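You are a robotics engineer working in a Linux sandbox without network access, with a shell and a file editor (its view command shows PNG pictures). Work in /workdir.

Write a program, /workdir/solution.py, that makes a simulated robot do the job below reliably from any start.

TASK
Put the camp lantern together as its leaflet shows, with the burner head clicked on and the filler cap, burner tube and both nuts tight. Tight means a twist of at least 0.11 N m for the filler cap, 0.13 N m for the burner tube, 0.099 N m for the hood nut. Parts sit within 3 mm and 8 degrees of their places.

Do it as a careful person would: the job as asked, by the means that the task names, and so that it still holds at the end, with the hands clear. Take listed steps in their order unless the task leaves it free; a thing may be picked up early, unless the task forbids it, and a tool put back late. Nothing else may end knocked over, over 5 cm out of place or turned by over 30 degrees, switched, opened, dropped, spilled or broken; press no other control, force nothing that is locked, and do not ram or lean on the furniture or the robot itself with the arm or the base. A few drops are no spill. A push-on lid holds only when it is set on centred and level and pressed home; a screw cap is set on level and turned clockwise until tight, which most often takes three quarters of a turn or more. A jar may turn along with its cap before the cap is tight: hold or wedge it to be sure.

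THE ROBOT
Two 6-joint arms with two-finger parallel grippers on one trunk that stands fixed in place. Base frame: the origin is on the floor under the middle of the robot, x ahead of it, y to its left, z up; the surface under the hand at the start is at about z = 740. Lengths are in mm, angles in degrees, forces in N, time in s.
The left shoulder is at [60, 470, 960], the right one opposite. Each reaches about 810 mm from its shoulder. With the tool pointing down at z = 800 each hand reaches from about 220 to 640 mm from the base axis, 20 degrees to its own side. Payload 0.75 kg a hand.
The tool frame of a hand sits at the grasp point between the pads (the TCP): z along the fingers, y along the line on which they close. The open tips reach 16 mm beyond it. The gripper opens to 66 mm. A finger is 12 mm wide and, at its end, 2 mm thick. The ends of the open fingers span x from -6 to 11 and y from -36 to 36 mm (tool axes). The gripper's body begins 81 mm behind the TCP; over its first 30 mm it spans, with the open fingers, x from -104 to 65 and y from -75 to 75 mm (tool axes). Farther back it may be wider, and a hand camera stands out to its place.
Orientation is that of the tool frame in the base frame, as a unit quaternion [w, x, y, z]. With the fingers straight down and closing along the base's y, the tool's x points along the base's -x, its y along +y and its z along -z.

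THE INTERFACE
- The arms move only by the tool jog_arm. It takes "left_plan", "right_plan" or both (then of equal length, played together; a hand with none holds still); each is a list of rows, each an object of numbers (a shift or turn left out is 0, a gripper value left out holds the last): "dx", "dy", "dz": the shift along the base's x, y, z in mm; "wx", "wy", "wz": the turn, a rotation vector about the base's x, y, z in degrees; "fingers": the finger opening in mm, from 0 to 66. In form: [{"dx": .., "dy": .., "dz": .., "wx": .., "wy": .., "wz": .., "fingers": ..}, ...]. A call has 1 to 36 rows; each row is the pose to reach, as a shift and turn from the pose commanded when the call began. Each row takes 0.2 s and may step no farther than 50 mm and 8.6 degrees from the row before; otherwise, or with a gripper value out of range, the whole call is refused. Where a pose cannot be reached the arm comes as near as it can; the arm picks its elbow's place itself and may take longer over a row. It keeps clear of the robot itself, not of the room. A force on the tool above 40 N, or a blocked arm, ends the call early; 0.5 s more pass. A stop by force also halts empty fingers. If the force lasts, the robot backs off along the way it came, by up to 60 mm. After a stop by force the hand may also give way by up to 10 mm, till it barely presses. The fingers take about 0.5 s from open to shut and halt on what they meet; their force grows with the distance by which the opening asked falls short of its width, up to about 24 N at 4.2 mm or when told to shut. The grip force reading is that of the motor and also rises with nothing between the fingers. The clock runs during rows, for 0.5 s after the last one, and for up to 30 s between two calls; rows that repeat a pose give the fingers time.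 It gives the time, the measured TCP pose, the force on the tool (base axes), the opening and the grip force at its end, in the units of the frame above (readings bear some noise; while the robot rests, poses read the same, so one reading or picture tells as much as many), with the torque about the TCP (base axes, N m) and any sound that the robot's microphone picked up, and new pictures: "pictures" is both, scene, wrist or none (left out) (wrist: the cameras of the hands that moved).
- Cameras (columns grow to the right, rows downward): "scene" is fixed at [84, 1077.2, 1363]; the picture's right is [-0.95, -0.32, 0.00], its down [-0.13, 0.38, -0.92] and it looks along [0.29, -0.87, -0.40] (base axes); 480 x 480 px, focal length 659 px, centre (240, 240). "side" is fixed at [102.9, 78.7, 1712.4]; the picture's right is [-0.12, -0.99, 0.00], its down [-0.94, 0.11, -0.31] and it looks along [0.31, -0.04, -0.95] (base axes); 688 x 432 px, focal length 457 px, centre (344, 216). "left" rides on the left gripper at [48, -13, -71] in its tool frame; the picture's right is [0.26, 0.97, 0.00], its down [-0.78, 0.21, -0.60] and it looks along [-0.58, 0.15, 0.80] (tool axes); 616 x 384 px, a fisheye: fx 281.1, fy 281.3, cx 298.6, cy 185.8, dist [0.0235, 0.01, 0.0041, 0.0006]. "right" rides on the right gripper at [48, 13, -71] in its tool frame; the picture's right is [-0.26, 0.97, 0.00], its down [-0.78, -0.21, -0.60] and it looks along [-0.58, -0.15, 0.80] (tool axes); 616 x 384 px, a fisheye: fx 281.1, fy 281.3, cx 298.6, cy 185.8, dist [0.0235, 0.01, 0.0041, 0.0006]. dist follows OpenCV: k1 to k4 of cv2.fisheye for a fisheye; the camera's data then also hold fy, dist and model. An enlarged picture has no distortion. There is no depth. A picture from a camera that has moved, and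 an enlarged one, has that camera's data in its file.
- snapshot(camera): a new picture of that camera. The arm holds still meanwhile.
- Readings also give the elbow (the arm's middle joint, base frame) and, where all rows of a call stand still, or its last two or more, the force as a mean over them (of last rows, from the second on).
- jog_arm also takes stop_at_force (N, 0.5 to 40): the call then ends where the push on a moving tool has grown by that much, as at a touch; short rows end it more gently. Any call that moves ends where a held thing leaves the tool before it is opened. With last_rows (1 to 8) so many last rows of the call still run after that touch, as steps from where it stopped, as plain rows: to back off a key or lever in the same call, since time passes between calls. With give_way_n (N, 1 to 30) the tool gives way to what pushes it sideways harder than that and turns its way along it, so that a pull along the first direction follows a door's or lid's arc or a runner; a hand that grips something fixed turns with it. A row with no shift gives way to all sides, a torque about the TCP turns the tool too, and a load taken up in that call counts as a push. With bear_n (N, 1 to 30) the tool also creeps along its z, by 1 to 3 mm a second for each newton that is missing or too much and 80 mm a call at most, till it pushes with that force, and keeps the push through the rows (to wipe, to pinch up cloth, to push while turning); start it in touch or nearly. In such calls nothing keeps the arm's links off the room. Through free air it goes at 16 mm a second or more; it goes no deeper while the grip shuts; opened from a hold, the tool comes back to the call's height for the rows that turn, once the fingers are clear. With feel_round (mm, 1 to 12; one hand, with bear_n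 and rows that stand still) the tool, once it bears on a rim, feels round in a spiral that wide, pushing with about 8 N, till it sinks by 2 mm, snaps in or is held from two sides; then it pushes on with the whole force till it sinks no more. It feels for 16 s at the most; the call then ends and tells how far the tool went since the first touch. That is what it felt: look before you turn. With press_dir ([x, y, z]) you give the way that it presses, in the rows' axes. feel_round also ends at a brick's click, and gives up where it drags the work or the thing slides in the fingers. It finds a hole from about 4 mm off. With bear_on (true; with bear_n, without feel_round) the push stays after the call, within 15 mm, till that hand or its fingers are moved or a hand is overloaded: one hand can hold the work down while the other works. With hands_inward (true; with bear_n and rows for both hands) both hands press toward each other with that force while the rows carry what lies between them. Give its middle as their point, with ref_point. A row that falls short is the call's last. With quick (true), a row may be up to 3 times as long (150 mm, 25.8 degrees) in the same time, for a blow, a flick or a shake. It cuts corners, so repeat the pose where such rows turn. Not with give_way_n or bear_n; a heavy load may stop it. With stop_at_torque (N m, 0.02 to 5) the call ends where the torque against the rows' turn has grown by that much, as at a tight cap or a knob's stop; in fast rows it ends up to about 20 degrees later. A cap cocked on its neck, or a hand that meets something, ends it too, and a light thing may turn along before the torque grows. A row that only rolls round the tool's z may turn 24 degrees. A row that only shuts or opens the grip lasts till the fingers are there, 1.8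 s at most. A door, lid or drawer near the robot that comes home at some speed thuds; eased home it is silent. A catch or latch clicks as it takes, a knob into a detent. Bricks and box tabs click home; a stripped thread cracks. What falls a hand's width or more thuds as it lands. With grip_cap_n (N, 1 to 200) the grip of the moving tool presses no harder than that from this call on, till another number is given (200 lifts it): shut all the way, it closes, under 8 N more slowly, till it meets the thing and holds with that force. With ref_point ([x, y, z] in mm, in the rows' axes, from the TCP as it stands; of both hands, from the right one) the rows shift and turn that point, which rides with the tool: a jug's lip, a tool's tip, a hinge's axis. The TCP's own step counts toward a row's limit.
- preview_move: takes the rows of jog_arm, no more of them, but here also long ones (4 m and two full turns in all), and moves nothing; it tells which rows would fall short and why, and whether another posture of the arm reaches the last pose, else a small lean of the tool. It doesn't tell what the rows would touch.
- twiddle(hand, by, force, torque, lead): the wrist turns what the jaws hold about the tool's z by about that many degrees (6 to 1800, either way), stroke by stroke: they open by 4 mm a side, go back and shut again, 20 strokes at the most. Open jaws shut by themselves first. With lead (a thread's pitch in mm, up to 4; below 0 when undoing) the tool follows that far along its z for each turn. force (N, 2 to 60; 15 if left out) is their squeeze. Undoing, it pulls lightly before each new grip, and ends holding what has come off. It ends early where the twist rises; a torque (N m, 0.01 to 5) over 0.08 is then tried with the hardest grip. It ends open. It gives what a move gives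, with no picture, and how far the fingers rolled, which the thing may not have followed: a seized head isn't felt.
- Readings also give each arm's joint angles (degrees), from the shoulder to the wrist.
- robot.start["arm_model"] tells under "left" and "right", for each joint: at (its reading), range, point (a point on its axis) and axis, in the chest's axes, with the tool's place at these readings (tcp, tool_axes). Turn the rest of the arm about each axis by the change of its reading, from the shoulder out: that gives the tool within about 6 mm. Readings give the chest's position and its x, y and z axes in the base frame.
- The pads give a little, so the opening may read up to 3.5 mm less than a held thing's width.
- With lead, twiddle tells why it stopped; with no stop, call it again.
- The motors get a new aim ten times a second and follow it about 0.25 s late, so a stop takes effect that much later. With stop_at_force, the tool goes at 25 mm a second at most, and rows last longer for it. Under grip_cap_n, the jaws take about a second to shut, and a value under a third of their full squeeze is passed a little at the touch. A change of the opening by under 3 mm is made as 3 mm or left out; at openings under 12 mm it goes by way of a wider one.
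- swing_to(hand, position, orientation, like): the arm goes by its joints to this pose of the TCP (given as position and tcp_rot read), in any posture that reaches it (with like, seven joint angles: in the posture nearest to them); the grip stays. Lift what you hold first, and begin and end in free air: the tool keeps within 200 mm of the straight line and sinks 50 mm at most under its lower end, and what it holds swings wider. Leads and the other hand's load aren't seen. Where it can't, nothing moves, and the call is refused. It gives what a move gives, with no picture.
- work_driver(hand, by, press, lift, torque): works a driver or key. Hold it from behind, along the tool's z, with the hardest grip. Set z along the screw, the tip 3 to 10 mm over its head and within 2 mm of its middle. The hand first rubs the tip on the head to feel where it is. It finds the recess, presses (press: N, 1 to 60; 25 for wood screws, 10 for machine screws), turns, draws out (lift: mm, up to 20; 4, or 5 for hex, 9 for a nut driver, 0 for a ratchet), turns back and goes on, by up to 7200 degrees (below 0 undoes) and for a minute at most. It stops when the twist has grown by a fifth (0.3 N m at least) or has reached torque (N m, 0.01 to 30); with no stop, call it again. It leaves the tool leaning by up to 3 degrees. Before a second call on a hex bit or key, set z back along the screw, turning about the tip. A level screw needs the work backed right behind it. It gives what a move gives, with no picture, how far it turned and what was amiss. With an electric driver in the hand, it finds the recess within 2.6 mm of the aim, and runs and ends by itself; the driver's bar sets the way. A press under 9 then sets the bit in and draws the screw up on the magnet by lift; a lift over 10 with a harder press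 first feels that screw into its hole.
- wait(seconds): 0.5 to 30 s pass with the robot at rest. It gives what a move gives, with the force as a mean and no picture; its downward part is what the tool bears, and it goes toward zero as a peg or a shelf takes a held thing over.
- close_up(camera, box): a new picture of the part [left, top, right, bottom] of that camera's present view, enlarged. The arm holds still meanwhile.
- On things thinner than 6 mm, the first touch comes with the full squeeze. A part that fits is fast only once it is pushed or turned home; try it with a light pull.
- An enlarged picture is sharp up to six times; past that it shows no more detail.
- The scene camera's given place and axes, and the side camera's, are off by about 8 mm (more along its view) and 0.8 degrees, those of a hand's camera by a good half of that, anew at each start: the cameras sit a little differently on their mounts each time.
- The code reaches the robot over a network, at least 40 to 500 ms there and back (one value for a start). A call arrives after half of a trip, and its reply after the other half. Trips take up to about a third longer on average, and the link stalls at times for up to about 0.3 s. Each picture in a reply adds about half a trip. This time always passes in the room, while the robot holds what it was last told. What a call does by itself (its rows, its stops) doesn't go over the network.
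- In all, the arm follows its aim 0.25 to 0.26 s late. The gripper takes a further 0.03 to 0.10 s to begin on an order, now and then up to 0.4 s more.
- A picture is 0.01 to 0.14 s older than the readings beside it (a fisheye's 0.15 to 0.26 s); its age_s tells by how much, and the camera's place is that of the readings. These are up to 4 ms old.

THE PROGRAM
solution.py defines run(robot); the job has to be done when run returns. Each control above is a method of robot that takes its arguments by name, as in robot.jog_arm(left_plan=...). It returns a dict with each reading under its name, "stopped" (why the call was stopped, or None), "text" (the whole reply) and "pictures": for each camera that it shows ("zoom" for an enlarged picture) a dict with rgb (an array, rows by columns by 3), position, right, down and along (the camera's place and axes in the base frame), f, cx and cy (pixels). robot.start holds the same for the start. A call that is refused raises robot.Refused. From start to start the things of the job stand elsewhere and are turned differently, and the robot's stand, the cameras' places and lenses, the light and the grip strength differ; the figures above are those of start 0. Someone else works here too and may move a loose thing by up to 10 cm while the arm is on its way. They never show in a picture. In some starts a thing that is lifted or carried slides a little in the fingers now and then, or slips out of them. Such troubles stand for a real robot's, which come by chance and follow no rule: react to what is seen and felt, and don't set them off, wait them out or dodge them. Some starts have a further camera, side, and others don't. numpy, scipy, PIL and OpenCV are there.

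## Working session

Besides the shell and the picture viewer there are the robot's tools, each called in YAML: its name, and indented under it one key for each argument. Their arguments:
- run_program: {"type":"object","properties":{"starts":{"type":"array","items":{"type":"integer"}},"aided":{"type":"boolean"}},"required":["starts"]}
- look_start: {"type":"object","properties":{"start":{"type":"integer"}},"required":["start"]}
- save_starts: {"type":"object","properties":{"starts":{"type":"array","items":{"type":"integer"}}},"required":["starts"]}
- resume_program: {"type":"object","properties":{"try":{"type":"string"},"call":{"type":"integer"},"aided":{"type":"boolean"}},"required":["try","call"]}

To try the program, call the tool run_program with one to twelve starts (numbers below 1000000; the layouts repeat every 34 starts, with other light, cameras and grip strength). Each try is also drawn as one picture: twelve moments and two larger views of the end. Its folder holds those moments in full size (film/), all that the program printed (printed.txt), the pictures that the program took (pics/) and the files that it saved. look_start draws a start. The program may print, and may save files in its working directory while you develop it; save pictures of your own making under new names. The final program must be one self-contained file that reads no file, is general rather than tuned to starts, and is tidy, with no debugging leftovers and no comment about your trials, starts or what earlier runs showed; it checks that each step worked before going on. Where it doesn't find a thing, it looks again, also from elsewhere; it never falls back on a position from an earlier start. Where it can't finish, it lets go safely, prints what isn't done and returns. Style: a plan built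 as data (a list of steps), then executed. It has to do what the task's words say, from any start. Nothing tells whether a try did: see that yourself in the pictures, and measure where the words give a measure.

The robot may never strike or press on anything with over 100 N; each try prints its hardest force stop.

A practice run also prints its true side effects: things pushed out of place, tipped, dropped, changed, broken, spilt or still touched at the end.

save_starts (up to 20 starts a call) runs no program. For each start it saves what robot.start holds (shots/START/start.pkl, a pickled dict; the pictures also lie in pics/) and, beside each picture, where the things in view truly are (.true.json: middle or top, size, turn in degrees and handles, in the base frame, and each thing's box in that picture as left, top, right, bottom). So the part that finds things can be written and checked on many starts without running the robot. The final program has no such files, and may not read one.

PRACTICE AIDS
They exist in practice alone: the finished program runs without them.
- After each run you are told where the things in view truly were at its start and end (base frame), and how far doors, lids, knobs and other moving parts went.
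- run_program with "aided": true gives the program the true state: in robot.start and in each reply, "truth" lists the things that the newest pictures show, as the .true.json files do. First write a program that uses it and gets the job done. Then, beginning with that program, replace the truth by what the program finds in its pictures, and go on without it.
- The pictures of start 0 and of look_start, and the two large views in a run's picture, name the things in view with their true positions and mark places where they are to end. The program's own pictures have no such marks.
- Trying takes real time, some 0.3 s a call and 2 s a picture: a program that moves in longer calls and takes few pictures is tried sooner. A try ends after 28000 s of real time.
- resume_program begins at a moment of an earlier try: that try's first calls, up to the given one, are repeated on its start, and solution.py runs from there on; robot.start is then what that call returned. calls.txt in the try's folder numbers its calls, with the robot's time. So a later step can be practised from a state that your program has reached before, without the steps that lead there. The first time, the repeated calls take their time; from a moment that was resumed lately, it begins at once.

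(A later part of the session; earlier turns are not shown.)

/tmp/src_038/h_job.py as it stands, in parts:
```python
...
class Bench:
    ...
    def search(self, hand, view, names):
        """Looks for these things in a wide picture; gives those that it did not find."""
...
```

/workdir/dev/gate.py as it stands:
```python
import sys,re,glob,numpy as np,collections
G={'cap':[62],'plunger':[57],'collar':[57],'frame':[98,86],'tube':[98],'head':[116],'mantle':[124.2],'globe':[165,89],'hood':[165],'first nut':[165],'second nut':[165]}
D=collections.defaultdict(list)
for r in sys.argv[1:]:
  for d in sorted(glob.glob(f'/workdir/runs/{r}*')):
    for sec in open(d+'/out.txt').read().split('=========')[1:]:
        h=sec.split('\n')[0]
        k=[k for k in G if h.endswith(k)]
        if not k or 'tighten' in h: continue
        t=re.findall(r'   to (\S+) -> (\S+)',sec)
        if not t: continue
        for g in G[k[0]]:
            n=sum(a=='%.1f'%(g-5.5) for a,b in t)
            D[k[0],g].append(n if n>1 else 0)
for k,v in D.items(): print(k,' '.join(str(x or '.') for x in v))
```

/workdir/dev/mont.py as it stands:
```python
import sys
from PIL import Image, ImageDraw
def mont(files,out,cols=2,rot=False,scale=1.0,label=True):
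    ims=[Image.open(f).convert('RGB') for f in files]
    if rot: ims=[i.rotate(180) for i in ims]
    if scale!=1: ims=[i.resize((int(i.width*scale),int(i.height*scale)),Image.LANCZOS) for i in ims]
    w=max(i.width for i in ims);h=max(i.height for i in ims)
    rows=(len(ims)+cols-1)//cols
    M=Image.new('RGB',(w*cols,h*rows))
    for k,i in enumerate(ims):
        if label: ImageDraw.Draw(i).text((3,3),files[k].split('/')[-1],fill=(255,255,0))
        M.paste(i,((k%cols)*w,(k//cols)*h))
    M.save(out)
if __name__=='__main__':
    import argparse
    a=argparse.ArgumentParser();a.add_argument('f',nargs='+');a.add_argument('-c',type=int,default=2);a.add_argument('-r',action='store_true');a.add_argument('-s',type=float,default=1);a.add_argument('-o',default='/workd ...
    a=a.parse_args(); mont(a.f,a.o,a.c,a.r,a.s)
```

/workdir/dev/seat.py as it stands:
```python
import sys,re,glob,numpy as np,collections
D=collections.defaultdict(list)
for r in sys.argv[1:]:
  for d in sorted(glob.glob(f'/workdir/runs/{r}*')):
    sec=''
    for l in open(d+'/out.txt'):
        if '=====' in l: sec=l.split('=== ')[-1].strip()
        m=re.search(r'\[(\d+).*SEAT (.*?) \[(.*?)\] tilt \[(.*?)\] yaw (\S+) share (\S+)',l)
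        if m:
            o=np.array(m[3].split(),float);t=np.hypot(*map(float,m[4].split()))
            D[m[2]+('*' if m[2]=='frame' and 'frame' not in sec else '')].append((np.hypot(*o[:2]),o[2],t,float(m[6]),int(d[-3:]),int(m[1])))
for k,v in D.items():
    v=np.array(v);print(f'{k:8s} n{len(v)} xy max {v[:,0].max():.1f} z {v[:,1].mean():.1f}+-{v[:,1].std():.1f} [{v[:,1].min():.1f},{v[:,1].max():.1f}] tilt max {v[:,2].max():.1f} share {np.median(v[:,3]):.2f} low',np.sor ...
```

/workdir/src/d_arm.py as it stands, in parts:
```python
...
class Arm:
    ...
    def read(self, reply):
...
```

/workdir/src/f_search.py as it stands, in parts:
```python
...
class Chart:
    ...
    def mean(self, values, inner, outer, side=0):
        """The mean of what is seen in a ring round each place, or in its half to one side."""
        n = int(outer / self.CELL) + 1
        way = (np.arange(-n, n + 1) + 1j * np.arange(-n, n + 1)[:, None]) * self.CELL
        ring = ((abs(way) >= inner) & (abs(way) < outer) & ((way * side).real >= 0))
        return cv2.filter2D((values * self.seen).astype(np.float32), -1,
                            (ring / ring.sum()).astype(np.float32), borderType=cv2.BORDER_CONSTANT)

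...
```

```bash
cd /workdir; cp solution.py dev/sol_044.py.txt; cat dev/tw2.py | head -30; python3 dev/tw2.py 044; python3 dev/seat.py 044; python3 dev/gate.py 044
```

```text
import sys,re,glob
# tw2.py RUN : per start: turned degrees and last twists of each screwing
for d in sorted(glob.glob(f'/workdir/runs/{sys.argv[1]}*')):
    o=[]
    for sec in open(d+'/out.txt').read().split('=========')[1:]:
        t=re.findall(r'turned (-?\d+) twist (\S+)',sec)
        if t and 'run down' not in sec.split('\n')[0]: o.append(sec.split('\n')[0][-5:].strip()+' '+t[-1][0]+':'+','.join('%d'%round(100*float(x[1])) for x in t[-3:]))
    print(d[-3:],' | '.join(o))
160 r cap 1077:17,20,23 | tube 1506:20,24,23 | d nut 2261:11,18,22 | t nut 2214:16,12,16 | d nut 2216:12,11,16
161 r cap 1084:22,20,17 | tube 1521:12,5,20 | d nut 2244:15,19,24 | t nut 2226:11,17,16 | d nut 2172:24,17,19
162 r cap 1089:18,24,19 | tube 1501:10,7,17 | d nut 2223:12,17,19 | t nut 2216:18,16,15 | d nut 2184:18,27,29
163 r cap 1092:13,10,28 | tube 1503:24,18,21 | d nut 2259:17,16,20 | t nut 2211:10,18,18 | d nut 2189:19,14,16
164 r cap 1090:19,17,21 | tube 1503:17,19,20 | d nut 2249:16,18,15 | t nut 2223:13,19,16 | d nut 2217:12,10,17
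165 r cap 1089:22,21,25 | tube 1565:9,14,21 | d nut 2202:11,17,19 | t nut 2223:16,14,16 | d nut 2202:16,17,20
166 r cap 1089:21,25,16 | tube 1516:16,26,29 | d nut 2172:23,26,23 | t nut 2224:13,14,17 | d nut 2177:21,22,13
167 r cap 1077:18,26,28 | tube 1486:18,24,25 | d nut 2244:17,21,21 | t nut 2235:14,16,14 | d nut 2172:25,20,16
168 r cap 1084:20,25,23 | tube 1787:16,14,20 | d nut 2235:12,20,19 | t nut 2230:17,15,16 | d nut 2221:9,16,19
169 r cap 1099:10,9,18 | tube 1503:20,19,21 | d nut 2242:14,17,18 | t nut 2228:14,12,17 | d nut 2197:12,20,17
170 r cap 1077:15,25,27 | tube 1496:18,19,17 | d nut 2237:20,21,25 | t nut 2207:16,12,19 | d nut 2187:7,3,17
171 r cap 1089:16,19,23 | tube 1486:20,24,24 | d nut 2256:19,22,27 | t nut 2187:15,16,15 | d nut 2189:18,12,18
cap      n12 xy max 0.7 z -0.8+-0.2 [-1.1,-0.2] tilt max 0.8 share 0.79 low [0.73 0.75 0.76] | worst []
plunger  n12 xy max 0.5 z 0.1+-0.5 [-0.7,0.7] tilt max 2.3 share 0.72 low [0.69 0.69 0.69] | worst []
collar   n12 xy max 0.8 z 0.2+-0.2 [-0.2,0.5] tilt max 0.5 share 0.89 low [0.83 0.84 0.85] | worst []
frame    n12 xy max 0.7 z -0.0+-0.3 [-0.4,0.5] tilt max 0.5 share 0.81 low [0.74 0.78 0.79] | worst []
tube     n12 xy max 0.8 z 0.1+-0.3 [-0.3,1.0] tilt max 0.4 share 0.80 low [0.74 0.78 0.78] | worst []
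frame*   n24 xy max 0.8 z 0.0+-0.2 [-0.3,0.3] tilt max 0.3 share 0.76 low [0.61 0.62 0.64] | worst []
head     n12 xy max 1.0 z 0.5+-0.2 [0.1,0.8] tilt max 2.1 share 0.82 low [0.72 0.8  0.81] | worst []
mantle   n12 xy max 1.0 z -0.1+-0.2 [-0.5,0.4] tilt max 1.1 share 0.86 low [0.8  0.81 0.83] | worst []
globe    n12 xy max 1.2 z -0.8+-0.3 [-1.1,0.0] tilt max 0.6 share 0.53 low [0.41 0.42 0.42] | worst []
hood     n12 xy max 1.1 z -0.2+-0.1 [-0.4,0.1] tilt max 0.3 share 0.86 low [0.82 0.84 0.84] | worst []
nut 1    n24 xy max 1.3 z -0.1+-0.6 [-1.2,1.4] tilt max 1.1 share 0.82 low [0.72 0.76 0.76] | worst []
nut 2    n26 xy max 2.0 z -1.1+-2.4 [-11.6,0.6] tilt max 1.4 share 0.77 low [0.12 0.15 0.69] | worst [(160, 1700), (165, 1563), (166, 1499)]
('cap', 62) . . . . . . . . . . . .
('plunger', 57) 3 . . . . . . . . . . .
('collar', 57) . . . . . . . . . . . .
('frame', 98) . . . . . . . . . . . .
('frame', 86) . . . . . . . . 7 . . .
('tube', 98) . . . . . . . . . . . .
('head', 116) 12 10 . . 3 7 5 15 . 5 . .
('mantle', 124.2) . . . . . . . . . . . .
('globe', 165) . . . . . . . . . . . .
('globe', 89) 3 . . . . . . . 33 . . .
('hood', 165) . . . . . . . . . . . .
('first nut', 165) 3 . . . . . . . . . . .
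('second nut', 165) 8 . 10 . . . . . . . . .
```

```bash
cd /workdir; for s in 165 166 167 168; do echo == $s; grep -B7 -A8 "TROUBLE" runs/044_start$s/out.txt | cut -c1-190; done
```

```text
== 165
[127 194s]    offsets left [ 1.2   0.59 -1.09 -2.27  3.24  0.72] at [457.66 231.74 740.  ]
[129 196s] look cap share 0.76 n 316 at [421.75 219.23 766.81] 19.0  step [ 0.   -0.13 -0.19  0.05 -0.04 -0.05] w 0.67 
[129 196s]    offsets left [ 1.22  0.66 -1.24 -2.33  3.32  0.73] at [422.08 218.88 767.  ]
[132 200s] look block share 0.66 n 520 at [458.03 230.96 739.3 ] 19.0  step [ 0.4  -0.79 -0.7   0.06  0.14 -0.03] w 0.61 
[132 200s]    offsets left [ 1.21  0.17 -0.51 -2.3   2.93  0.74] at [456.41 232.12 740.  ]
[134 202s] look cap share 0.08 n 316 at [424.95 221.41 767.  ] 18.9  step [ 4.14  2.09  0.   -0.   -0.    0.  ] w 0.07 
[136 204s] look cap share 0.19 n 189 at [450.25 243.6  767.  ] 19.0  step [29.44 24.28  0.    0.   -0.    0.03] w 0.16 
[136 204s] TROUBLE Lost('the cap is not where it was') | see_again < reach_for < take < _take2 < fetch < carry_out
[136 204s]     left None gap 39.8 at [419.13 220.92 825.24]
[138 206s] wide left [418.72 221.1  824.96]
[139 207s] grip 49.8 -> 49.8 0.0
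[142 214s] grip 66 -> 65.8 0.1
[144 216s] wide left [389.9  119.93 975.79]
[146 218s] look block share 0.34 n 743 at [464.76 181.53 740.62] 11.2  step [-0.29 -3.41  0.62 -0.29 -0.21  1.2 ] w 0.27 
[148 222s] look block share 0.38 n 650 at [457.96 185.3  739.87] 4.7  step [15.45 30.32 -0.13 -0.12  0.   99.66] w 0.30 
[150 226s] look cap share 0.85 n 115 at [456.86 256.71 767.75] 19.3  step [35.99 37.32  0.75  0.55 -0.46  0.31] w 0.77 
--
[1556 2500s] turned 2232 twist 0.18 lag 1.19 Fz 8.2 tips [ 0.45 -1.91 12.36]
[1557 2502s] turned 2237 twist 0.24 lag 1.27 Fz 7.0 tips [ 0.23 -2.02 12.28]
[1558 2503s] grip 23.4 -> 23.6 0.0
[1561 2507s] look tank share 0.86 n 174 at [310.2   54.9  739.93] -0.2  step [ 0.48 -0.01 -0.07 -0.03 -0.15 20.87] w 0.75 
[1561 2507s]    offsets left [ 1.26 -0.59  0.89 -2.53  2.08  1.07] at [309.58  54.8  740.  ]
[1563 2509s] look seat nut 2 share 0.15 n 162 at [309.88  18.82 882.37] -1.0  step  w 0.10 
[1563 2509s] SEAT nut 2 [  1.06   0.84 -11.63] tilt [1.14 0.61] yaw -0.9 share 0.15
[1563 2509s] TROUBLE Trouble('cannot see the nut 2 in its place') | check < carry_out
[1563 2509s]     left None gap 23.6 at [297.58  17.43 963.27]
[1565 2511s] wide left [297.78  17.12 964.07]
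[1566 2513s] grip 33.6 -> 33.6 0.1
[1568 2517s] grip 31.9 -> 31.6 0.0
[1572 2528s] look tank share 0.45 n 700 at [315.97  53.75 738.99] 10.6  step [ 6.34 -0.7  -1.01 -0.41 -0.02 10.69] w 0.40 
[1572 2528s]    offsets right [ 0.06 -0.15 -0.13 -0.23  0.09 -0.31] at [315.9   55.05 740.  ]
[1575 2534s] look tank share 0.42 n 795 at [316.09  54.96 740.09] -5.4  step [  0.13  -0.03   0.09  -0.06  -0.07 -16.11] w 0.36 
[1575 2534s]    offsets right [ 0.04 -0.1  -0.2  -0.16  0.1  -0.34] at [315.79  55.39 740.  ]
== 166
[1492 2248s] turned 2230 twist 0.18 lag 1.26 Fz 10.2 tips [-0.03 -0.79 14.96]
[1493 2249s] turned 2235 twist 0.15 lag 1.44 Fz 9.8 tips [-0.11 -0.88 14.84]
[1494 2251s] grip 23.3 -> 23.4 0.2
[1497 2254s] look tank share 0.76 n 190 at [297.44  35.38 740.17] -14.8  step [-0.66  0.83  0.17 -0.07 -0.11 12.83] w 0.68 
[1497 2254s]    offsets left [-1.33  0.2  -0.32  2.76  0.77 -2.03] at [297.02  35.67 740.  ]
[1499 2256s] look seat nut 2 share 0.12 n 203 at [285.59   0.51 888.97] -17.1  step  w 0.09 
[1499 2256s] SEAT nut 2 [-0.64  0.12 -5.03] tilt [-0.52  0.2 ] yaw -2.3 share 0.12
[1499 2256s] TROUBLE Trouble('cannot see the nut 2 in its place') | check < carry_out
[1499 2256s]     left None gap 23.4 at [278.25   2.02 965.99]
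[1501 2258s] wide left [278.26   2.12 966.59]
[1502 2259s] grip 33.4 -> 33.3 0.0
[1504 2263s] grip 31.9 -> 32.2 0.0
[1508 2273s] look tank share 0.76 n 793 at [299.49  38.43 739.79] -27.4  step [  2.8    2.8   -0.22  -0.08   0.38 -12.64] w 0.70 
[1508 2273s]    offsets right [-0.81 -0.12 -0.37  2.97  0.95  4.54] at [300.52  38.64 740.  ]
[1511 2278s] look tank share 0.72 n 904 at [300.51  38.82 740.13] -27.5  step [-0.01  0.14  0.13  0.04 -0.   -0.11] w 0.68 
[1511 2278s]    offsets right [-0.81 -0.1  -0.38  2.96  0.98  4.54] at [300.46  38.62 740.  ]
== 167
[406 647s] SEAT plunger [-0.1   0.27  0.71] tilt [ 0.35 -1.86] yaw -30.0 share 0.71
[406 647s] ========= put on the collar
[406 647s] CHECKPOINT collar
[406 647s] take collar left lean 40 at [706.1  231.76]
[407 650s] grip 66 -> 65.5 0.1
[411 660s] look collar share 0.18 n 760 at [707.85 240.19 740.15] -0.1  step [ 1.75  8.41  0.15  0.07 -0.04 -0.07] w 0.11 
[413 662s] look collar share 0.39 n 321 at [752.34 201.35 748.6 ] 0.6  step [ 45.98 -30.16   8.6   -1.03  -1.07   0.58] w 0.35 
[413 662s] TROUBLE Lost('the collar is not where it was') | see_again < reach_for < take < _take2 < fetch < carry_out
[413 662s]     left None gap 65.5 at [677.04 245.16 800.02]
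[415 664s] wide left [676.81 245.33 799.4 ]
[416 666s] grip 66 -> 65.5 0.1
[419 674s] grip 66 -> 65.5 0.0
[421 675s] wide left [391.45 123.15 987.42]
[423 677s] look collar share 0.22 n 445 at [686.13 203.17 742.71] 0.0  step [-20.09 -28.59   2.71  -0.    -0.49   0.  ] w 0.12 
[425 679s] look collar share 0.84 n 457 at [661.79 195.27 739.36] -0.2  step [-3.12 -2.13 -0.64 -0.41  0.36 -0.19] w 0.78 
[425 679s]    offsets left [ 1.64 -0.71  0.67 -3.33 -0.57  2.41] at [663.05 197.38 740.  ]
== 168
[1099 1604s]    to 83.5 -> 86.8 [ 2.  -0.1] tilt [0.4 0.7] Fz 4.2
[1100 1605s]    to 83.5 -> 86.5 [-0.  -0.7] tilt [0.6 1.2] Fz 4.6
[1101 1606s]    to 83.5 -> 86.5 [ 0.  -0.9] tilt [0.4 1.3] Fz 7.0
[1102 1607s]    to 83.5 -> 86.5 [-1.6 -0.2] tilt [0.4 1.3] Fz 3.1
[1103 1608s]    to 83.5 -> 86.4 [-0.4  1.5] tilt [0.2 0.9] Fz 8.7
[1104 1609s]    to 83.5 -> 86.4 [-1.9  1. ] tilt [0.3 0.8] Fz 5.1
[1105 1610s]    to 83.5 -> 86.4 [-1.7  1.1] tilt [0.4 0.7] Fz 5.8
[1105 1610s] TROUBLE Trouble('the globe does not go in') | set_on < carry_out
[1105 1610s]     right globe gap 56.5 at [323.23  42.15 894.1 ]
[1107 1611s] wide right [323.23  42.15 894.1 ]
[1111 1617s] look tank share 0.73 n 1131 at [323.74  42.32 740.1 ] -20.6  step [ 0.46 -0.86  0.1   0.03  0.03 -0.06] w 0.68 
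[1111 1617s]    offsets right [-0.02  0.41 -0.7  -0.63  0.31 -4.49] at [323.85  42.21 740.  ]
[1113 1620s] look held globe share 0.60 n 559 at [324.47  48.01 928.22] 28.1  step  w 0.53 
[1113 1620s] held globe [ 1.47  0.08 16.42] [ -4.96   0.17 -57.08]
[1116 1624s] look tank share 0.70 n 1434 at [323.41  41.75 739.79] -20.7  step [-0.46 -0.43 -0.21 -0.04 -0.02 -0.13] w 0.65 
[1116 1624s]    offsets right [-0.04  0.3  -0.53 -0.58  0.22 -4.55] at [323.31  41.8  740.  ]
```

```bash
cd /workdir; sed -n '/screw on the second nut/,$p' runs/044_start165/out.txt | grep -E "look|SEAT|====|TROUBLE|alight" | cut -c1-150 | tail -75; sed -n '/screw on the burner tube/,/click on/p' runs/044_start168/out.txt | grep -E "turned|look tank" | cut -c1-120 | tail -55
```

```text
[1351 2124s] look tank share 0.80 n 409 at [312.48  56.04 739.97] -21.8  step [-0.05 -0.47 -0.03  0.02 -0.05  0.5 ] w 0.75 
[1354 2130s] alight [-0.3  0.3 -0.6] [-0.1  0.  -0.1]
[1360 2142s] look tank share 0.77 n 420 at [312.89  55.85 740.08] -21.8  step [ 0.41 -0.21  0.08  0.01 -0.03  0.13] w 0.73 
[1365 2149s] alight [-0.1  0.6  5. ] [-0.4 -0.3  0.1]
[1371 2161s] look tank share 0.77 n 401 at [312.06  54.77 740.03] -20.3  step [-0.86 -1.06  0.03  0.02 -0.01  1.52] w 0.72 
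[1376 2169s] alight [-0.5 -0.1  1.6] [-0.1 -0.2 -0.5]
[1382 2182s] look tank share 0.76 n 394 at [312.16  54.24 740.  ] -19.9  step [ 0.06 -0.47 -0.    0.02 -0.02  0.34] w 0.70 
[1385 2188s] alight [-0.1  0.1 -0.4] [ 0.1 -0.3 -0.2]
[1391 2200s] look tank share 0.71 n 417 at [312.24  54.36 740.04] -19.8  step [ 0.08  0.13  0.04  0.02 -0.03  0.1 ] w 0.64 
[1396 2208s] alight [ 0.3 -0.5  3.4] [-0.6 -0.2 -0. ]
[1402 2220s] look tank share 0.73 n 406 at [311.81  54.   739.98] -19.1  step [-0.31 -0.35 -0.02  0.03 -0.    0.7 ] w 0.65 
[1407 2228s] alight [-0.4  0.1  3.4] [-0.2 -0.1  0. ]
[1413 2240s] look tank share 0.67 n 396 at [311.58  53.7  740.09] -18.8  step [-0.21 -0.25  0.09  0.02  0.02  0.26] w 0.63 
[1416 2246s] alight [ 0.2  0.  -0.4] [ 0.1 -0.1  0. ]
[1422 2258s] look tank share 0.61 n 418 at [310.93  54.02 740.02] -19.8  step [-0.69  0.42  0.02 -0.01  0.05 -0.92] w 0.52 
[1425 2263s] alight [-0.2  0.3  5.1] [-0.6 -0.4 -0.9]
[1431 2275s] look tank share 0.62 n 402 at [310.45  54.3  740.02] -19.9  step [-0.46  0.25  0.02  0.02  0.1  -0.13] w 0.54 
[1433 2280s] alight [-0.1 -0.4 -1.1] [-0.3  0.2  0.2]
[1439 2292s] look tank share 0.63 n 413 at [310.44  54.3  739.99] -20.1  step [-0.01  0.18 -0.01 -0.01  0.05 -0.28] w 0.55 
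[1441 2296s] alight [-0.5  0.1  1.2] [-0.5 -0.  -0.3]
[1447 2307s] look tank share 0.63 n 412 at [310.34  54.1  740.06] -20.2  step [-0.21 -0.2   0.06 -0.02  0.02 -0.11] w 0.53 
[1451 2314s] alight [-0.1 -0.3  2.3] [-0.6 -0.1  0. ]
[1457 2326s] look tank share 0.61 n 411 at [310.57  54.22 739.95] -20.1  step [ 0.23  0.07 -0.05  0.    0.04  0.13] w 0.53 
[1460 2332s] alight [-0.  -0.4  2.1] [-0.1 -0.5  0. ]
[1466 2344s] look tank share 0.67 n 389 at [310.5   54.19 739.99] -19.7  step [-0.06 -0.04 -0.01  0.04  0.06  0.37] w 0.61 
[1469 2350s] alight [ 0.3 -0.1  1.1] [-0.1 -0.1 -0.2]
[1475 2362s] look tank share 0.64 n 405 at [310.11  54.57 739.98] -20.3  step [-0.47  0.48 -0.02  0.04  0.05 -0.53] w 0.58 
[1481 2371s] alight [-0.3 -0.2  4.1] [-0.1 -0.4 -0. ]
[1487 2383s] look tank share 0.71 n 387 at [310.4   54.66 740.  ] -20.4  step [ 0.22  0.19 -0.    0.02  0.06 -0.1 ] w 0.63 
[1490 2389s] alight [0.6 0.2 0.9] [ 0.  -0.5 -0.3]
[1496 2401s] look tank share 0.68 n 399 at [309.94  55.   739.89] -20.6  step [-0.55  0.39 -0.11  0.03  0.03 -0.27] w 0.60 
[1499 2407s] alight [-0.1 -0.1 -0. ] [-0.2  0.4  0. ]
[1505 2419s] look tank share 0.72 n 423 at [309.61  54.89 740.  ] -21.0  step [-0.41 -0.01  0.    0.02  0.03 -0.4 ] w 0.64 
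[1509 2426s] alight [0.  0.1 2. ] [-0.4 -0.2 -0. ]
[1515 2438s] look tank share 0.72 n 398 at [309.71  54.99 740.  ] -20.9  step [0.11 0.15 0.   0.02 0.04 0.15] w 0.66 
[1522 2448s] alight [0.4 0.1 2.5] [-0.3 -0.2  0.1]
[1529 2461s] look tank share 0.70 n 387 at [309.72  55.12 740.03] -21.0  step [-0.05  0.16  0.03  0.02  0.01 -0.16] w 0.63 
[1532 2467s] alight [ 0.5 -0.   0.4] [-0.4  0.1  0.1]
[1546 2486s] look tank share 0.73 n 398 at [309.57  54.94 740.  ] -21.1  step [-0.17 -0.11  0.    0.01  0.01 -0.03] w 0.65 
[1551 2494s] alight [-0.1 -0.3  2.5] [-0.4 -0.5 -0.1]
[1561 2507s] look tank share 0.86 n 174 at [310.2   54.9  739.93] -0.2  step [ 0.48 -0.01 -0.07 -0.03 -0.15 20.87] w 0.75 
[1563 2509s] look seat nut 2 share 0.15 n 162 at [309.88  18.82 882.37] -1.0  step  w 0.10 
[1563 2509s] SEAT nut 2 [  1.06   0.84 -11.63] tilt [1.14 0.61] yaw -0.9 share 0.15
[1563 2509s] TROUBLE Trouble('cannot see the nut 2 in its place') | check < carry_out
[1572 2528s] look tank share 0.45 n 700 at [315.97  53.75 738.99] 10.6  step [ 6.34 -0.7  -1.01 -0.41 -0.02 10.69] w 0.40 
[1575 2534s] look tank share 0.42 n 795 at [316.09  54.96 740.09] -5.4  step [  0.13  -0.03   0.09  -0.06  -0.07 -16.11] w 0.36 
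[1578 2538s] look tank share 0.69 n 814 at [315.79  55.63 739.85] -21.7  step [  0.     0.25  -0.15  -0.     0.01 -16.32] w 0.65 
[1581 2544s] look tank share 0.67 n 855 at [315.18  56.55 739.88] -22.2  step [-0.51  0.63 -0.12  0.06  0.04 -0.51] w 0.63 
[1585 2552s] alight [ 0.5  0.3 -0. ] [0.2 0.  0. ]
[1589 2557s] look tank share 0.74 n 622 at [316.22  55.62 740.03] -22.3  step [ 0.72 -1.    0.03 -0.1  -0.05 -0.18] w 0.69 
[1591 2561s] alight [-0.2  0.7  6.9] [ 1.5 -0.6 -0.1]
[1605 2577s] look tank share 0.73 n 711 at [317.5   59.6  739.84] -23.5  step [ 1.44  3.82 -0.16 -0.07 -0.   -1.2 ] w 0.68 
[1607 2580s] look seat nut 2 share 0.78 n 203 at [302.8   25.81 893.61] -24.4  step  w 0.74 
[1607 2580s] SEAT nut 2 [ 0.77 -0.16 -0.39] tilt [ 0.48 -0.04] yaw -0.9 share 0.78
[1607 2580s] ========= tighten the first nut
[1612 2595s] look tank share 0.79 n 739 at [310.72  57.73 739.54] -22.5  step [-6.71 -2.04 -0.46  0.01  0.02  1.04] w 0.74 
[1615 2600s] look tank share 0.81 n 836 at [311.08  57.24 740.02] -22.4  step [-0.08  0.01  0.02  0.02  0.01  0.05] w 0.77 
[1618 2607s] alight [-0.2 -0.4 -0.9] [-0.5 -0.4  0. ]
[1622 2612s] look tank share 0.79 n 641 at [311.39  56.97 740.09] -22.6  step [ 0.35 -0.12  0.09 -0.18  0.03 -0.15] w 0.73 
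[1624 2616s] alight [-0.1  0.5  3. ] [-0.2 -0.  -0.1]
[1639 2636s] look tank share 0.81 n 607 at [311.21  57.16 740.05] -22.5  step [-0.14 -0.21  0.05 -0.1   0.02  0.09] w 0.74 
[1642 2643s] alight [-0.5 -0.1 -0.5] [-0.4  0.3 -0.4]
[1650 2652s] look tank share 0.84 n 649 at [310.98  57.65 740.04] -22.7  step [-0.08  0.41  0.04 -0.12  0.14 -0.19] w 0.78 
[1652 2655s] look seat nut 1 share 0.83 n 225 at [325.91  91.85 894.  ] -23.7  step  w 0.75 
[1652 2655s] SEAT nut 1 [-0.18 -0.4   0.  ] tilt [-0.17 -0.21] yaw -0.9 share 0.83
[1652 2655s] ========= tighten the second nut
[1657 2667s] look tank share 0.74 n 756 at [317.44  59.85 740.04] -23.2  step [ 6.12  1.64  0.04  0.18  0.08 -0.34] w 0.68 
[1660 2672s] look tank share 0.71 n 852 at [317.04  59.68 739.96] -23.3  step [-0.51  0.31 -0.04  0.06  0.06  0.07] w 0.68 
[1663 2679s] alight [0.4 0.2 0.5] [ 0.  -0.4  0.1]
[1667 2684s] look tank share 0.75 n 631 at [318.39  58.68 739.92] -24.0  step [ 1.12 -0.7  -0.08 -0.12 -0.09 -0.64] w 0.70 
[1673 2692s] alight [ 0.  -0.2  9.4] [ 0.8 -0.8 -0.2]
[1687 2709s] look tank share 0.75 n 702 at [318.52  60.4  739.86] -23.7  step [ 0.38  1.42 -0.14 -0.03  0.02  0.27] w 0.70 
[1689 2712s] look seat nut 2 share 0.75 n 210 at [303.55  26.69 893.5 ] -24.5  step  w 0.72 
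[1689 2712s] SEAT nut 2 [ 0.48 -0.14 -0.5 ] tilt [ 0.45 -0.37] yaw -0.9 share 0.75
[1689 2712s] ========= take the hands away
[824 1231s] turned 1550 twist 0.12 lag 0.78 Fz 6.6 tips [-0.41  0.29  4.8 ]
[825 1232s] turned 1555 twist 0.07 lag 0.71 Fz 5.3 tips [-0.5   0.27  4.6 ]
[826 1234s] turned 1560 twist 0.12 lag 0.75 Fz 5.7 tips [-0.5   0.28  4.41]
[827 1235s] turned 1565 twist 0.20 lag 1.34 Fz 6.4 tips [-0.6   0.26  4.01]
[828 1236s] turned 1570 twist 0.11 lag 1.01 Fz 7.1 tips [-0.6   0.27  3.72]
[829 1237s] turned 1575 twist 0.14 lag 0.88 Fz 4.9 tips [-0.65  0.42  3.53]
[830 1238s] turned 1580 twist 0.14 lag 1.04 Fz 5.5 tips [-0.76  0.43  3.24]
[834 1243s] look tank share 0.82 n 643 at [309.95  42.77 739.93] -20.7  step [-0.09 -0.18 -0.07 -0.    0.   -0.24] w 0.7
[843 1255s] turned 1585 twist 0.12 lag 0.99 Fz 5.7 tips [-0.01 -0.17  4.79]
[844 1256s] turned 1590 twist 0.06 lag 0.88 Fz 8.4 tips [ 0.04 -0.34  4.68]
[845 1258s] turned 1595 twist 0.06 lag 0.83 Fz 6.9 tips [-0.16 -0.41  4.28]
[846 1258s] turned 1600 twist 0.08 lag 0.94 Fz 6.4 tips [-0.46 -0.5   3.87]
[847 1260s] turned 1605 twist 0.19 lag 1.33 Fz 5.5 tips [-0.56 -0.57  3.56]
[848 1261s] turned 1610 twist 0.16 lag 1.03 Fz 7.7 tips [-0.49 -0.85  3.15]
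[849 1262s] turned 1615 twist 0.12 lag 0.86 Fz 7.3 tips [-0.7  -0.91  2.85]
[850 1263s] turned 1620 twist 0.09 lag 0.50 Fz 7.2 tips [-1.17 -0.85  2.44]
[854 1268s] look tank share 0.83 n 650 at [310.13  42.9  739.96] -20.9  step [ 0.2   0.1  -0.04  0.01 -0.   -0.25] w 0.7
[860 1277s] turned 1625 twist 0.11 lag 1.08 Fz 8.3 tips [0.03 0.37 3.29]
[861 1278s] turned 1630 twist 0.08 lag 0.56 Fz 8.6 tips [0.28 0.03 3.04]
[862 1279s] turned 1635 twist 0.07 lag 0.47 Fz 7.9 tips [0.21 0.03 2.57]
[863 1280s] turned 1640 twist 0.08 lag 0.42 Fz 6.7 tips [ 0.17 -0.29  2.35]
[864 1281s] turned 1645 twist 0.15 lag 0.84 Fz 7.7 tips [ 0.04 -0.23  2.05]
[865 1282s] turned 1650 twist 0.15 lag 0.71 Fz 6.9 tips [-0.1  -0.16  1.65]
[866 1283s] turned 1655 twist 0.12 lag 0.46 Fz 7.2 tips [-0.21 -0.18  1.25]
[867 1284s] turned 1660 twist 0.13 lag 0.67 Fz 7.5 tips [-0.13 -0.14  0.75]
[871 1289s] look tank share 0.83 n 643 at [312.42  41.11 739.94] -20.8  step [ 2.27 -1.77 -0.06  0.   -0.02  0.12] w 0.7
[876 1297s] turned 1665 twist 0.13 lag 1.06 Fz 7.6 tips [-0.15 -0.02  5.94]
[877 1298s] turned 1670 twist 0.13 lag 0.95 Fz 6.7 tips [-0.26  0.01  5.64]
[878 1299s] turned 1675 twist 0.07 lag 0.87 Fz 6.0 tips [-0.1   0.05  5.23]
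[879 1300s] turned 1687 twist 0.19 lag 1.08 Fz 5.7 tips [-0.31  0.08  4.15]
[880 1301s] turned 1692 twist 0.17 lag 1.15 Fz 7.6 tips [-0.33  0.08  3.84]
[881 1302s] turned 1697 twist 0.13 lag 0.91 Fz 7.4 tips [-0.8   0.17  3.64]
[882 1303s] turned 1702 twist 0.08 lag 0.68 Fz 8.2 tips [-0.84  0.23  3.33]
[886 1308s] look tank share 0.82 n 644 at [312.94  41.06 740.01] -21.0  step [ 0.55 -0.07  0.01  0.   -0.01 -0.2 ] w 0.7
[890 1315s] turned 1707 twist 0.13 lag 0.79 Fz 4.3 tips [-0.57  0.74  6.68]
[891 1316s] turned 1712 twist 0.13 lag 0.84 Fz 4.6 tips [-0.54  0.65  6.48]
[892 1318s] turned 1717 twist 0.09 lag 0.58 Fz 5.0 tips [-0.84  0.56  6.18]
[893 1319s] turned 1722 twist 0.11 lag 0.69 Fz 4.6 tips [-0.78  0.49  6.  ]
[894 1320s] turned 1727 twist 0.12 lag 0.99 Fz 5.8 tips [-0.8   0.49  5.8 ]
[895 1321s] turned 1732 twist 0.15 lag 1.10 Fz 6.3 tips [-0.86  0.34  5.59]
[896 1322s] turned 1737 twist 0.19 lag 0.92 Fz 5.7 tips [-0.88  0.34  5.28]
[897 1323s] turned 1742 twist 0.16 lag 1.03 Fz 7.0 tips [-0.96  0.22  5.17]
[901 1328s] look tank share 0.79 n 650 at [312.47  41.6  740.19] -21.2  step [-0.47  0.56  0.19 -0.03 -0.01 -0.19] w 0.7
[903 1331s] turned 1747 twist 0.18 lag 1.19 Fz 3.1 tips [-0.09  0.64  4.18]
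[904 1332s] turned 1752 twist 0.14 lag 1.10 Fz 3.7 tips [-0.04  0.53  4.08]
[905 1333s] turned 1757 twist 0.14 lag 0.73 Fz 5.8 tips [-0.05  0.54  3.98]
[906 1334s] turned 1762 twist 0.08 lag 0.68 Fz 4.1 tips [-0.05  0.49  3.78]
[907 1336s] turned 1767 twist 0.12 lag 0.99 Fz 6.5 tips [-0.09  0.58  3.58]
[908 1337s] turned 1772 twist 0.15 lag 1.01 Fz 6.2 tips [-0.14  0.68  3.48]
[909 1338s] turned 1777 twist 0.16 lag 1.37 Fz 5.8 tips [-0.25  0.8   3.  ]
[910 1339s] turned 1782 twist 0.14 lag 1.29 Fz 6.7 tips [-0.4   0.75  2.78]
[914 1343s] look tank share 0.79 n 649 at [312.98  41.74 739.99] -21.4  step [ 0.59 -0.04 -0.01 -0.   -0.02 -0.17] w 0.7
[924 1357s] turned 1787 twist 0.20 lag 0.88 Fz 5.8 tips [ 0.61 -0.96  2.07]
[928 1362s] look tank share 0.77 n 843 at [313.    41.51 740.23] -21.8  step [ 0.08 -0.23  0.23 -0.01  0.05 -0.44] w 0.7
[932 1366s] look tank share 0.79 n 376 at [312.64  42.15 739.89] -20.8  step [-0.05  0.04 -0.11  0.01 -0.02  1.03] w 0.7
```

```bash
cd /workdir/runs/044_start165; python3 ../../dev/mont.py -c 3 -s 0.6 v1561_tank.jpg v1563_seat*.jpg v1572_tank.jpg v1575_tank.jpg ../044_start166/v1497_tank.jpg $(ls v16*tank.jpg | tail -1)
```

```text
(no output)
```

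View /workdir/dev/m.png

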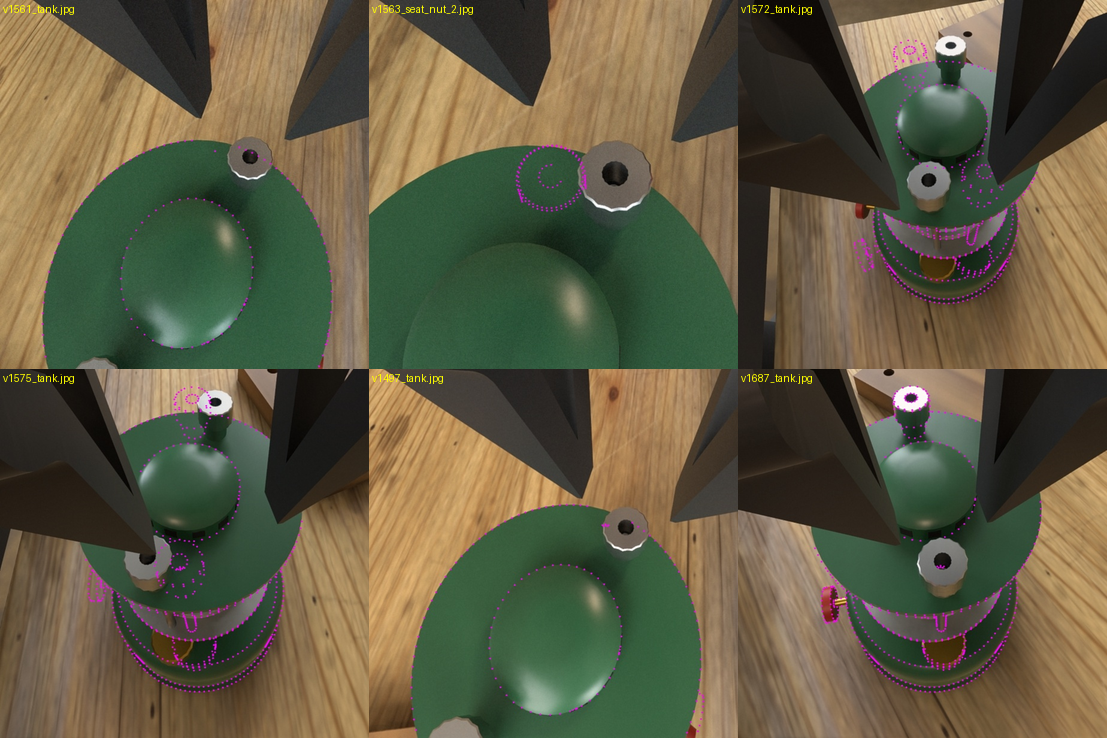

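```bash
cd /workdir; cat > dev/yw.py <<'EOF'
import re,glob,sys,collections,numpy as np
S=collections.defaultdict(list)
for d in sorted(sum((glob.glob(f'/workdir/runs/{r}_*') for r in sys.argv[1:]),[])):
    L=open(d+'/out.txt').read().split('\n'); sec=''
    for k,l in enumerate(L):
        if '=====' in l: sec=l.split('= ')[-1]
        m=re.search(r'look tank share (\S+) n (\d+) at \[(.*?)\] (\S+) .*step \[(.*?)\] w (\S+)',l)
        if m and 'find' not in sec and 'slide' not in sec:
            st=[float(x) for x in m[5].split()]; chk=any('look seat' in x for x in L[k+1:k+3])
            S[sec,chk].append((float(m[1]),int(m[2])))
            if abs(st[5])>3.5 or float(m[1])<0.52: print(d[-3:],sec[-14:],'CHECK'*chk,l[:6],m[1],m[2],st[:2],st[5],m[6])
for k,v in S.items(): v=np.array(v); print(k,len(v),np.percentile(v[:,0],[0,5,50]).round(2),np.percentile(v[:,1],[0,5,50]).round())
EOF
python3 dev/yw.py 041 044; sed -n '/screw on the burner tube/,/click on/p' runs/044_start168/out.txt | grep -E "turned|grip 0" | cut -c1-100 | head -100 | tail -42
```

```text
160 t on the frame  [402 6 0.72 358 [-1.9, -3.02] 4.6 0.66
160 the second nut  [1454  0.80 498 [2.01, -6.99] 5.69 0.73
160 the second nut  [1561  0.79 473 [-8.53, 0.44] -7.16 0.73
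160 the second nut  [1591  0.77 483 [-5.9, 0.14] -5.99 0.71
160 the second nut  [1664  0.80 508 [-2.87, -0.45] -3.54 0.76
163 the second nut  [1277  0.73 400 [0.24, -2.27] 3.72 0.61
165 the second nut CHECK [1561  0.86 174 [0.48, -0.01] 20.87 0.75
165 the second nut  [1572  0.45 700 [6.34, -0.7] 10.69 0.40
165 the second nut  [1575  0.42 795 [0.13, -0.03] -16.11 0.36
165 the second nut  [1578  0.69 814 [0.0, 0.25] -16.32 0.65
166 the second nut CHECK [1497  0.76 190 [-0.66, 0.83] 12.83 0.68
166 the second nut  [1508  0.76 793 [2.8, 2.8] -12.64 0.70
('screw on the filler cap', False) 177 [0.65 0.69 0.77] [465. 527. 706.]
('screw on the filler cap', True) 12 [0.61 0.62 0.72] [541. 567. 724.]
('put in the pump plunger', False) 24 [0.67 0.69 0.78] [490. 517. 606.]
('put in the pump plunger', True) 12 [0.62 0.64 0.7 ] [588. 590. 676.]
('put on the collar', False) 24 [0.59 0.61 0.67] [423. 496. 634.]
('put on the collar', True) 12 [0.64 0.64 0.7 ] [512. 527. 696.]
('put on the frame', False) 36 [0.56 0.66 0.77] [126. 152. 336.]
('put on the frame', True) 12 [0.69 0.73 0.82] [ 84. 131. 278.]
('screw on the burner tube', False) 245 [0.72 0.76 0.81] [369. 381. 657.]
('screw on the burner tube', True) 24 [0.7  0.72 0.78] [327. 340. 586.]
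('click on the burner head', False) 24 [0.68 0.69 0.79] [752. 754. 846.]
('click on the burner head', True) 12 [0.7  0.72 0.79] [859. 861. 953.]
('put on the mantle', False) 24 [0.65 0.66 0.73] [528. 622. 890.]
('put on the mantle', True) 12 [0.67 0.67 0.72] [386. 487. 960.]
('put on the globe', False) 39 [0.57 0.57 0.69] [ 751.  827. 1161.]
('put on the globe', True) 12 [0.59 0.6  0.69] [1068. 1069. 1173.]
('put on the hood', False) 12 [0.58 0.59 0.68] [325. 361. 844.]
('put on the hood', True) 24 [0.58 0.61 0.74] [ 71.  73. 488.]
('run down the first nut', False) 264 [0.62 0.67 0.78] [148. 323. 606.]
('run down the first nut', True) 12 [0.63 0.66 0.78] [235. 419. 628.]
('screw on the second nut', False) 284 [0.42 0.64 0.72] [132. 208. 416.]
('screw on the second nut', True) 14 [0.65 0.7  0.8 ] [131. 141. 194.]
('tighten the first nut', False) 45 [0.67 0.67 0.76] [184. 219. 644.]
('tighten the first nut', True) 12 [0.7  0.71 0.78] [148. 266. 620.]
('tighten the second nut', False) 36 [0.68 0.7  0.76] [187. 224. 719.]
('tighten the second nut', True) 12 [0.68 0.7  0.78] [172. 247. 688.]
[753 1135s] turned 1276 twist 0.05 lag 0.55 Fz 3.8 tips [ 0.14 -1.02  5.48]
[759 1143s] grip 0 -> 16.5 23.1
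[760 1145s] turned 1320 twist 0.07 lag 0.96 Fz 1.3 tips [-0.3   1.82  3.67]
[768 1157s] grip 0 -> 16.9 22.8
[769 1159s] turned 1364 twist 0.06 lag 0.48 Fz -0.1 tips [-0.82  1.97  5.39]
[775 1167s] grip 0 -> 16.7 22.8
[776 1169s] turned 1400 twist 0.09 lag 0.59 Fz 7.6 tips [-0.93 -0.09  4.6 ]
[777 1170s] turned 1408 twist 0.06 lag 0.51 Fz 7.4 tips [-1.08 -0.02  4.52]
[785 1181s] grip 0 -> 16.7 23.1
[786 1183s] turned 1420 twist -0.01 lag 0.55 Fz 11.0 tips [-0.61  0.35  6.12]
[787 1184s] turned 1432 twist 0.02 lag 0.70 Fz 8.1 tips [-0.73  0.34  6.16]
[788 1185s] turned 1444 twist 0.03 lag 0.42 Fz 5.4 tips [-0.91  0.42  6.14]
[789 1186s] turned 1452 twist 0.04 lag 0.60 Fz 5.7 tips [-0.98  0.28  6.15]
[795 1194s] grip 0 -> 16.9 22.6
[796 1196s] turned 1464 twist 0.08 lag 0.78 Fz 9.9 tips [0.07 0.15 4.16]
[797 1197s] turned 1476 twist 0.07 lag 0.68 Fz 10.9 tips [-0.06  0.14  4.18]
[798 1198s] turned 1488 twist 0.02 lag 0.61 Fz 7.9 tips [-0.15 -0.    3.76]
[799 1199s] turned 1496 twist 0.06 lag 0.83 Fz 8.9 tips [-0.37 -0.19  3.22]
[810 1214s] grip 0 -> 16.9 23.1
[811 1215s] turned 1508 twist 0.08 lag 0.69 Fz 6.0 tips [-0.04 -1.16  7.34]
[812 1216s] turned 1520 twist 0.17 lag 0.98 Fz 5.1 tips [-0.45 -1.69  7.02]
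[813 1218s] turned 1525 twist 0.17 lag 0.99 Fz 5.1 tips [-0.94 -1.96  6.49]
[814 1219s] turned 1530 twist 0.14 lag 0.90 Fz 6.5 tips [-1.14 -2.08  6.14]
[815 1220s] turned 1535 twist 0.12 lag 0.54 Fz 7.1 tips [-1.28 -2.43  6.12]
[816 1221s] turned 1540 twist 0.09 lag 0.54 Fz 8.0 tips [-1.54 -2.62  5.82]
[822 1229s] grip 0 -> 16.9 23.7
[823 1230s] turned 1545 twist 0.14 lag 0.89 Fz 5.1 tips [-0.34  0.2   4.81]
[824 1231s] turned 1550 twist 0.12 lag 0.78 Fz 6.6 tips [-0.41  0.29  4.8 ]
[825 1232s] turned 1555 twist 0.07 lag 0.71 Fz 5.3 tips [-0.5   0.27  4.6 ]
[826 1234s] turned 1560 twist 0.12 lag 0.75 Fz 5.7 tips [-0.5   0.28  4.41]
[827 1235s] turned 1565 twist 0.20 lag 1.34 Fz 6.4 tips [-0.6   0.26  4.01]
[828 1236s] turned 1570 twist 0.11 lag 1.01 Fz 7.1 tips [-0.6   0.27  3.72]
[829 1237s] turned 1575 twist 0.14 lag 0.88 Fz 4.9 tips [-0.65  0.42  3.53]
[830 1238s] turned 1580 twist 0.14 lag 1.04 Fz 5.5 tips [-0.76  0.43  3.24]
[842 1254s] grip 0 -> 16.9 22.6
[843 1255s] turned 1585 twist 0.12 lag 0.99 Fz 5.7 tips [-0.01 -0.17  4.79]
[844 1256s] turned 1590 twist 0.06 lag 0.88 Fz 8.4 tips [ 0.04 -0.34  4.68]
[845 1258s] turned 1595 twist 0.06 lag 0.83 Fz 6.9 tips [-0.16 -0.41  4.28]
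[846 1258s] turned 1600 twist 0.08 lag 0.94 Fz 6.4 tips [-0.46 -0.5   3.87]
[847 1260s] turned 1605 twist 0.19 lag 1.33 Fz 5.5 tips [-0.56 -0.57  3.56]
[848 1261s] turned 1610 twist 0.16 lag 1.03 Fz 7.7 tips [-0.49 -0.85  3.15]
[849 1262s] turned 1615 twist 0.12 lag 0.86 Fz 7.3 tips [-0.7  -0.91  2.85]
```

```bash
cd /workdir; cat > dev/tw3.py <<'EOF'
import sys,re,glob,numpy as np
for d in sorted(sum((glob.glob(f'/workdir/runs/{r}_*') for r in sys.argv[1:]),[])):
    o=[]; nut={}
    txt=open(d+'/out.txt').read()
    g=[float(x) for x in re.findall(r'grip 0 -> 1\d\S* (\S+)',txt)]
    for sec in txt.split('=========')[1:]:
        t=np.array(re.findall(r'turned (-?\d+) twist (\S+) lag (\S+)',sec),float); title=sec.split('\n')[0]
        if not len(t) or 'run down' in title: continue
        if 'nut' in title: nut.setdefault(title.split()[-2],[]).extend(t[:,1]); continue
        full={'cap':1070,'tube':1470}[title.split()[-1]]
        free=t[(t[:,0]>full-130)&(t[:,0]<full-30),1]; late=t[t[:,0]>full-30]
        o.append('%s free %2.0f n%2d top %s'%(title.split()[-1],100*free.mean(),len(late),np.round(100*np.sort(late[:,1])[::-1][:3]).astype(int)))
    for k,v in nut.items(): o.append('%s %s'%(k[:3],np.round(100*np.sort(v)[::-1][:3]).astype(int)))
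    print(d[-3:],'G%.0f'%np.median(g),' | '.join(o))
EOF
python3 dev/tw3.py 041 044; ls dev; grep -n "tight\|twist" dev/*.py | grep -v sol_ | head -20
```

```text
138 G33 cap free  3 n 4 top [27 19 17] | tube free  3 n 9 top [30 27 19] | sec [24 24 22] | fir [19 17 15]
139 G33 cap free  1 n 6 top [20 20 15] | tube free  2 n 8 top [31 26 19] | sec [31 27 27] | fir [20 17 14]
140 G33 cap free  3 n 7 top [22 21 17]
141 G33 cap free  7 n 7 top [24 24 15] | tube free  5 n 9 top [31 23 22] | sec [32 27 26] | fir [25 24 19]
142 G25 cap free  4 n 4 top [23 21 18] | tube free  5 n14 top [23 20 19] | sec [23 20 19] | fir [20 19 17]
143 G33 cap free  3 n 6 top [25 20 19] | tube free  6 n 7 top [29 25 19] | sec [26 25 17] | fir [22 17 15]
144 G28 cap free  5 n 6 top [25 23 18] | tube free  5 n 6 top [25 21 19] | sec [23 22 21] | fir [22 21 16]
145 G33 cap free  4 n 5 top [24 20 19] | tube free  4 n10 top [25 24 22] | sec [22 21 21] | fir [19 15 15]
146 G27 cap free  3 n 5 top [26 22 18] | tube free  5 n 8 top [26 23 21] | sec [25 22 21] | fir [16 14 14]
147 G33 cap free  2 n 6 top [24 20 17] | tube free  3 n 7 top [27 22 20] | sec [23 19 18] | fir [17 16 14]
148 G33 cap free  5 n 5 top [24 23 20] | tube free  5 n 6 top [27 22 22] | sec [27 23 21] | fir [19 18 15]
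149 G33 cap free  6 n 4 top [25 21 18] | tube free  1 n 7 top [28 26 20] | sec [24 23 18] | fir [20 17 16]
160 G33 cap free  5 n 5 top [23 20 17] | tube free  3 n 8 top [24 23 20] | sec [28 22 22] | fir [16 16 15]
161 G33 cap free  5 n 5 top [22 20 17] | tube free  4 n13 top [28 22 20] | sec [24 24 19] | fir [17 16 16]
162 G33 cap free  3 n 6 top [24 19 18] | tube free  2 n 9 top [23 19 19] | sec [29 27 19] | fir [18 16 15]
163 G26 cap free  5 n 8 top [28 23 16] | tube free  4 n 8 top [24 23 21] | sec [20 19 17] | fir [18 18 17]
164 G26 cap free  3 n 6 top [21 19 17] | tube free  6 n 8 top [20 19 19] | sec [23 18 18] | fir [19 16 13]
165 G29 cap free  2 n 6 top [25 22 21] | tube free  5 n17 top [25 21 19] | sec [24 20 19] | fir [16 16 14]
166 G33 cap free  4 n 6 top [25 21 16] | tube free  4 n10 top [29 26 25] | sec [26 23 23] | fir [17 14 14]
167 G33 cap free  6 n 5 top [28 26 18] | tube free  2 n 6 top [25 24 18] | sec [25 21 21] | fir [16 14 14]
168 G23 cap free  3 n 5 top [25 23 20] | tube free  4 n60 top [20 20 19] | sec [20 19 19] | fir [17 16 15]
169 G28 cap free  5 n 8 top [19 18 18] | tube free  4 n 8 top [21 20 19] | sec [20 18 18] | fir [17 16 14]
170 G33 cap free  3 n 5 top [27 25 15] | tube free  5 n 8 top [27 19 18] | sec [25 23 21] | fir [19 16 16]
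171 G29 cap free  2 n 6 top [23 19 16] | tube free  4 n 6 top [24 24 20] | sec [27 22 22] | fir [16 15 15]
an1.py
an2.py
an3.py
an4.py
b1.py
ba.py
base.py
blob.py
build.sh
c1.py
ck.py
d1.py
d2.py
d3.py
d4.py
d5.py
d6.py
debug.py
e1.py
e2.py
e3.py
e4.py
e5.py
e6.py
e7.py
e8.py
ed.py
f1.py
f2.py
fl.py
gate.py
h1.py
hooks.py
kin.py
layouts.py
lib.py
ls.py
m.png
m1.png
m2.png
mont.py
n1.py
o.sh
p1.py
p2.py
p3.py
plot.py
q.sh
rep.py
s1.py
s2.py
s3.py
s4.py
s5.py
s6.py
seat.py
shapes0.py
smoke.py
sol_041.py.txt
sol_044.py.txt
sum.sh
t1.py
t2.py
t3.py
t4.py
t5.py
t6.py
t7.py
t8.py
t_drop.py
tr1.py
tr2.py
tw.py
tw2.py
tw3.py
v1.py
v2.py
w1.py
w2.py
x1.py
x2.py
x3.py
x4.py
yw.py
dev/debug.py:83:    log('turned %.0f twist %.2f lag %.2f Fz %.1f'%(turned,h.twist(),h.aim[5]-h.q[5],h.force[2]),'tips',apply(inv(s.scene.at('tank'))@h.tool,(0,0,16.2))-s.scene.built[name][:3,3])
dev/debug.py:92:    log('=========',title); save(job,('t' if 'tighten' in title else '')+(thing or (title.split()[0],))[0].replace(' ',''))
dev/gate.py:9:        if not k or 'tighten' in h: continue
dev/n1.py:8:        if 'TROUBLE' in l and 'tight' in l: last=1400
dev/tw.py:2:# tw.py RUN [n] : last twists of each screwing, with the tank's yaw change
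dev/tw.py:6:        t=re.findall(r'turned (-?\d+) twist (\S+) lag (\S+) Fz (\S+) tips \[ *\S+ +\S+ +([-\d.]+)',sec)
dev/tw2.py:2:# tw2.py RUN : per start: turned degrees and last twists of each screwing
dev/tw2.py:6:        t=re.findall(r'turned (-?\d+) twist (\S+)',sec)
dev/tw3.py:7:        t=np.array(re.findall(r'turned (-?\d+) twist (\S+) lag (\S+)',sec),float); title=sec.split('\n')[0]
dev/x4.py:1:def tighten(job,hand,name,n=6,step=5):
dev/x4.py:12:        job.screw(hand,name); save(job,'seated_'+name); tighten(job,hand,name,4 if name=='tube' else 6)
```

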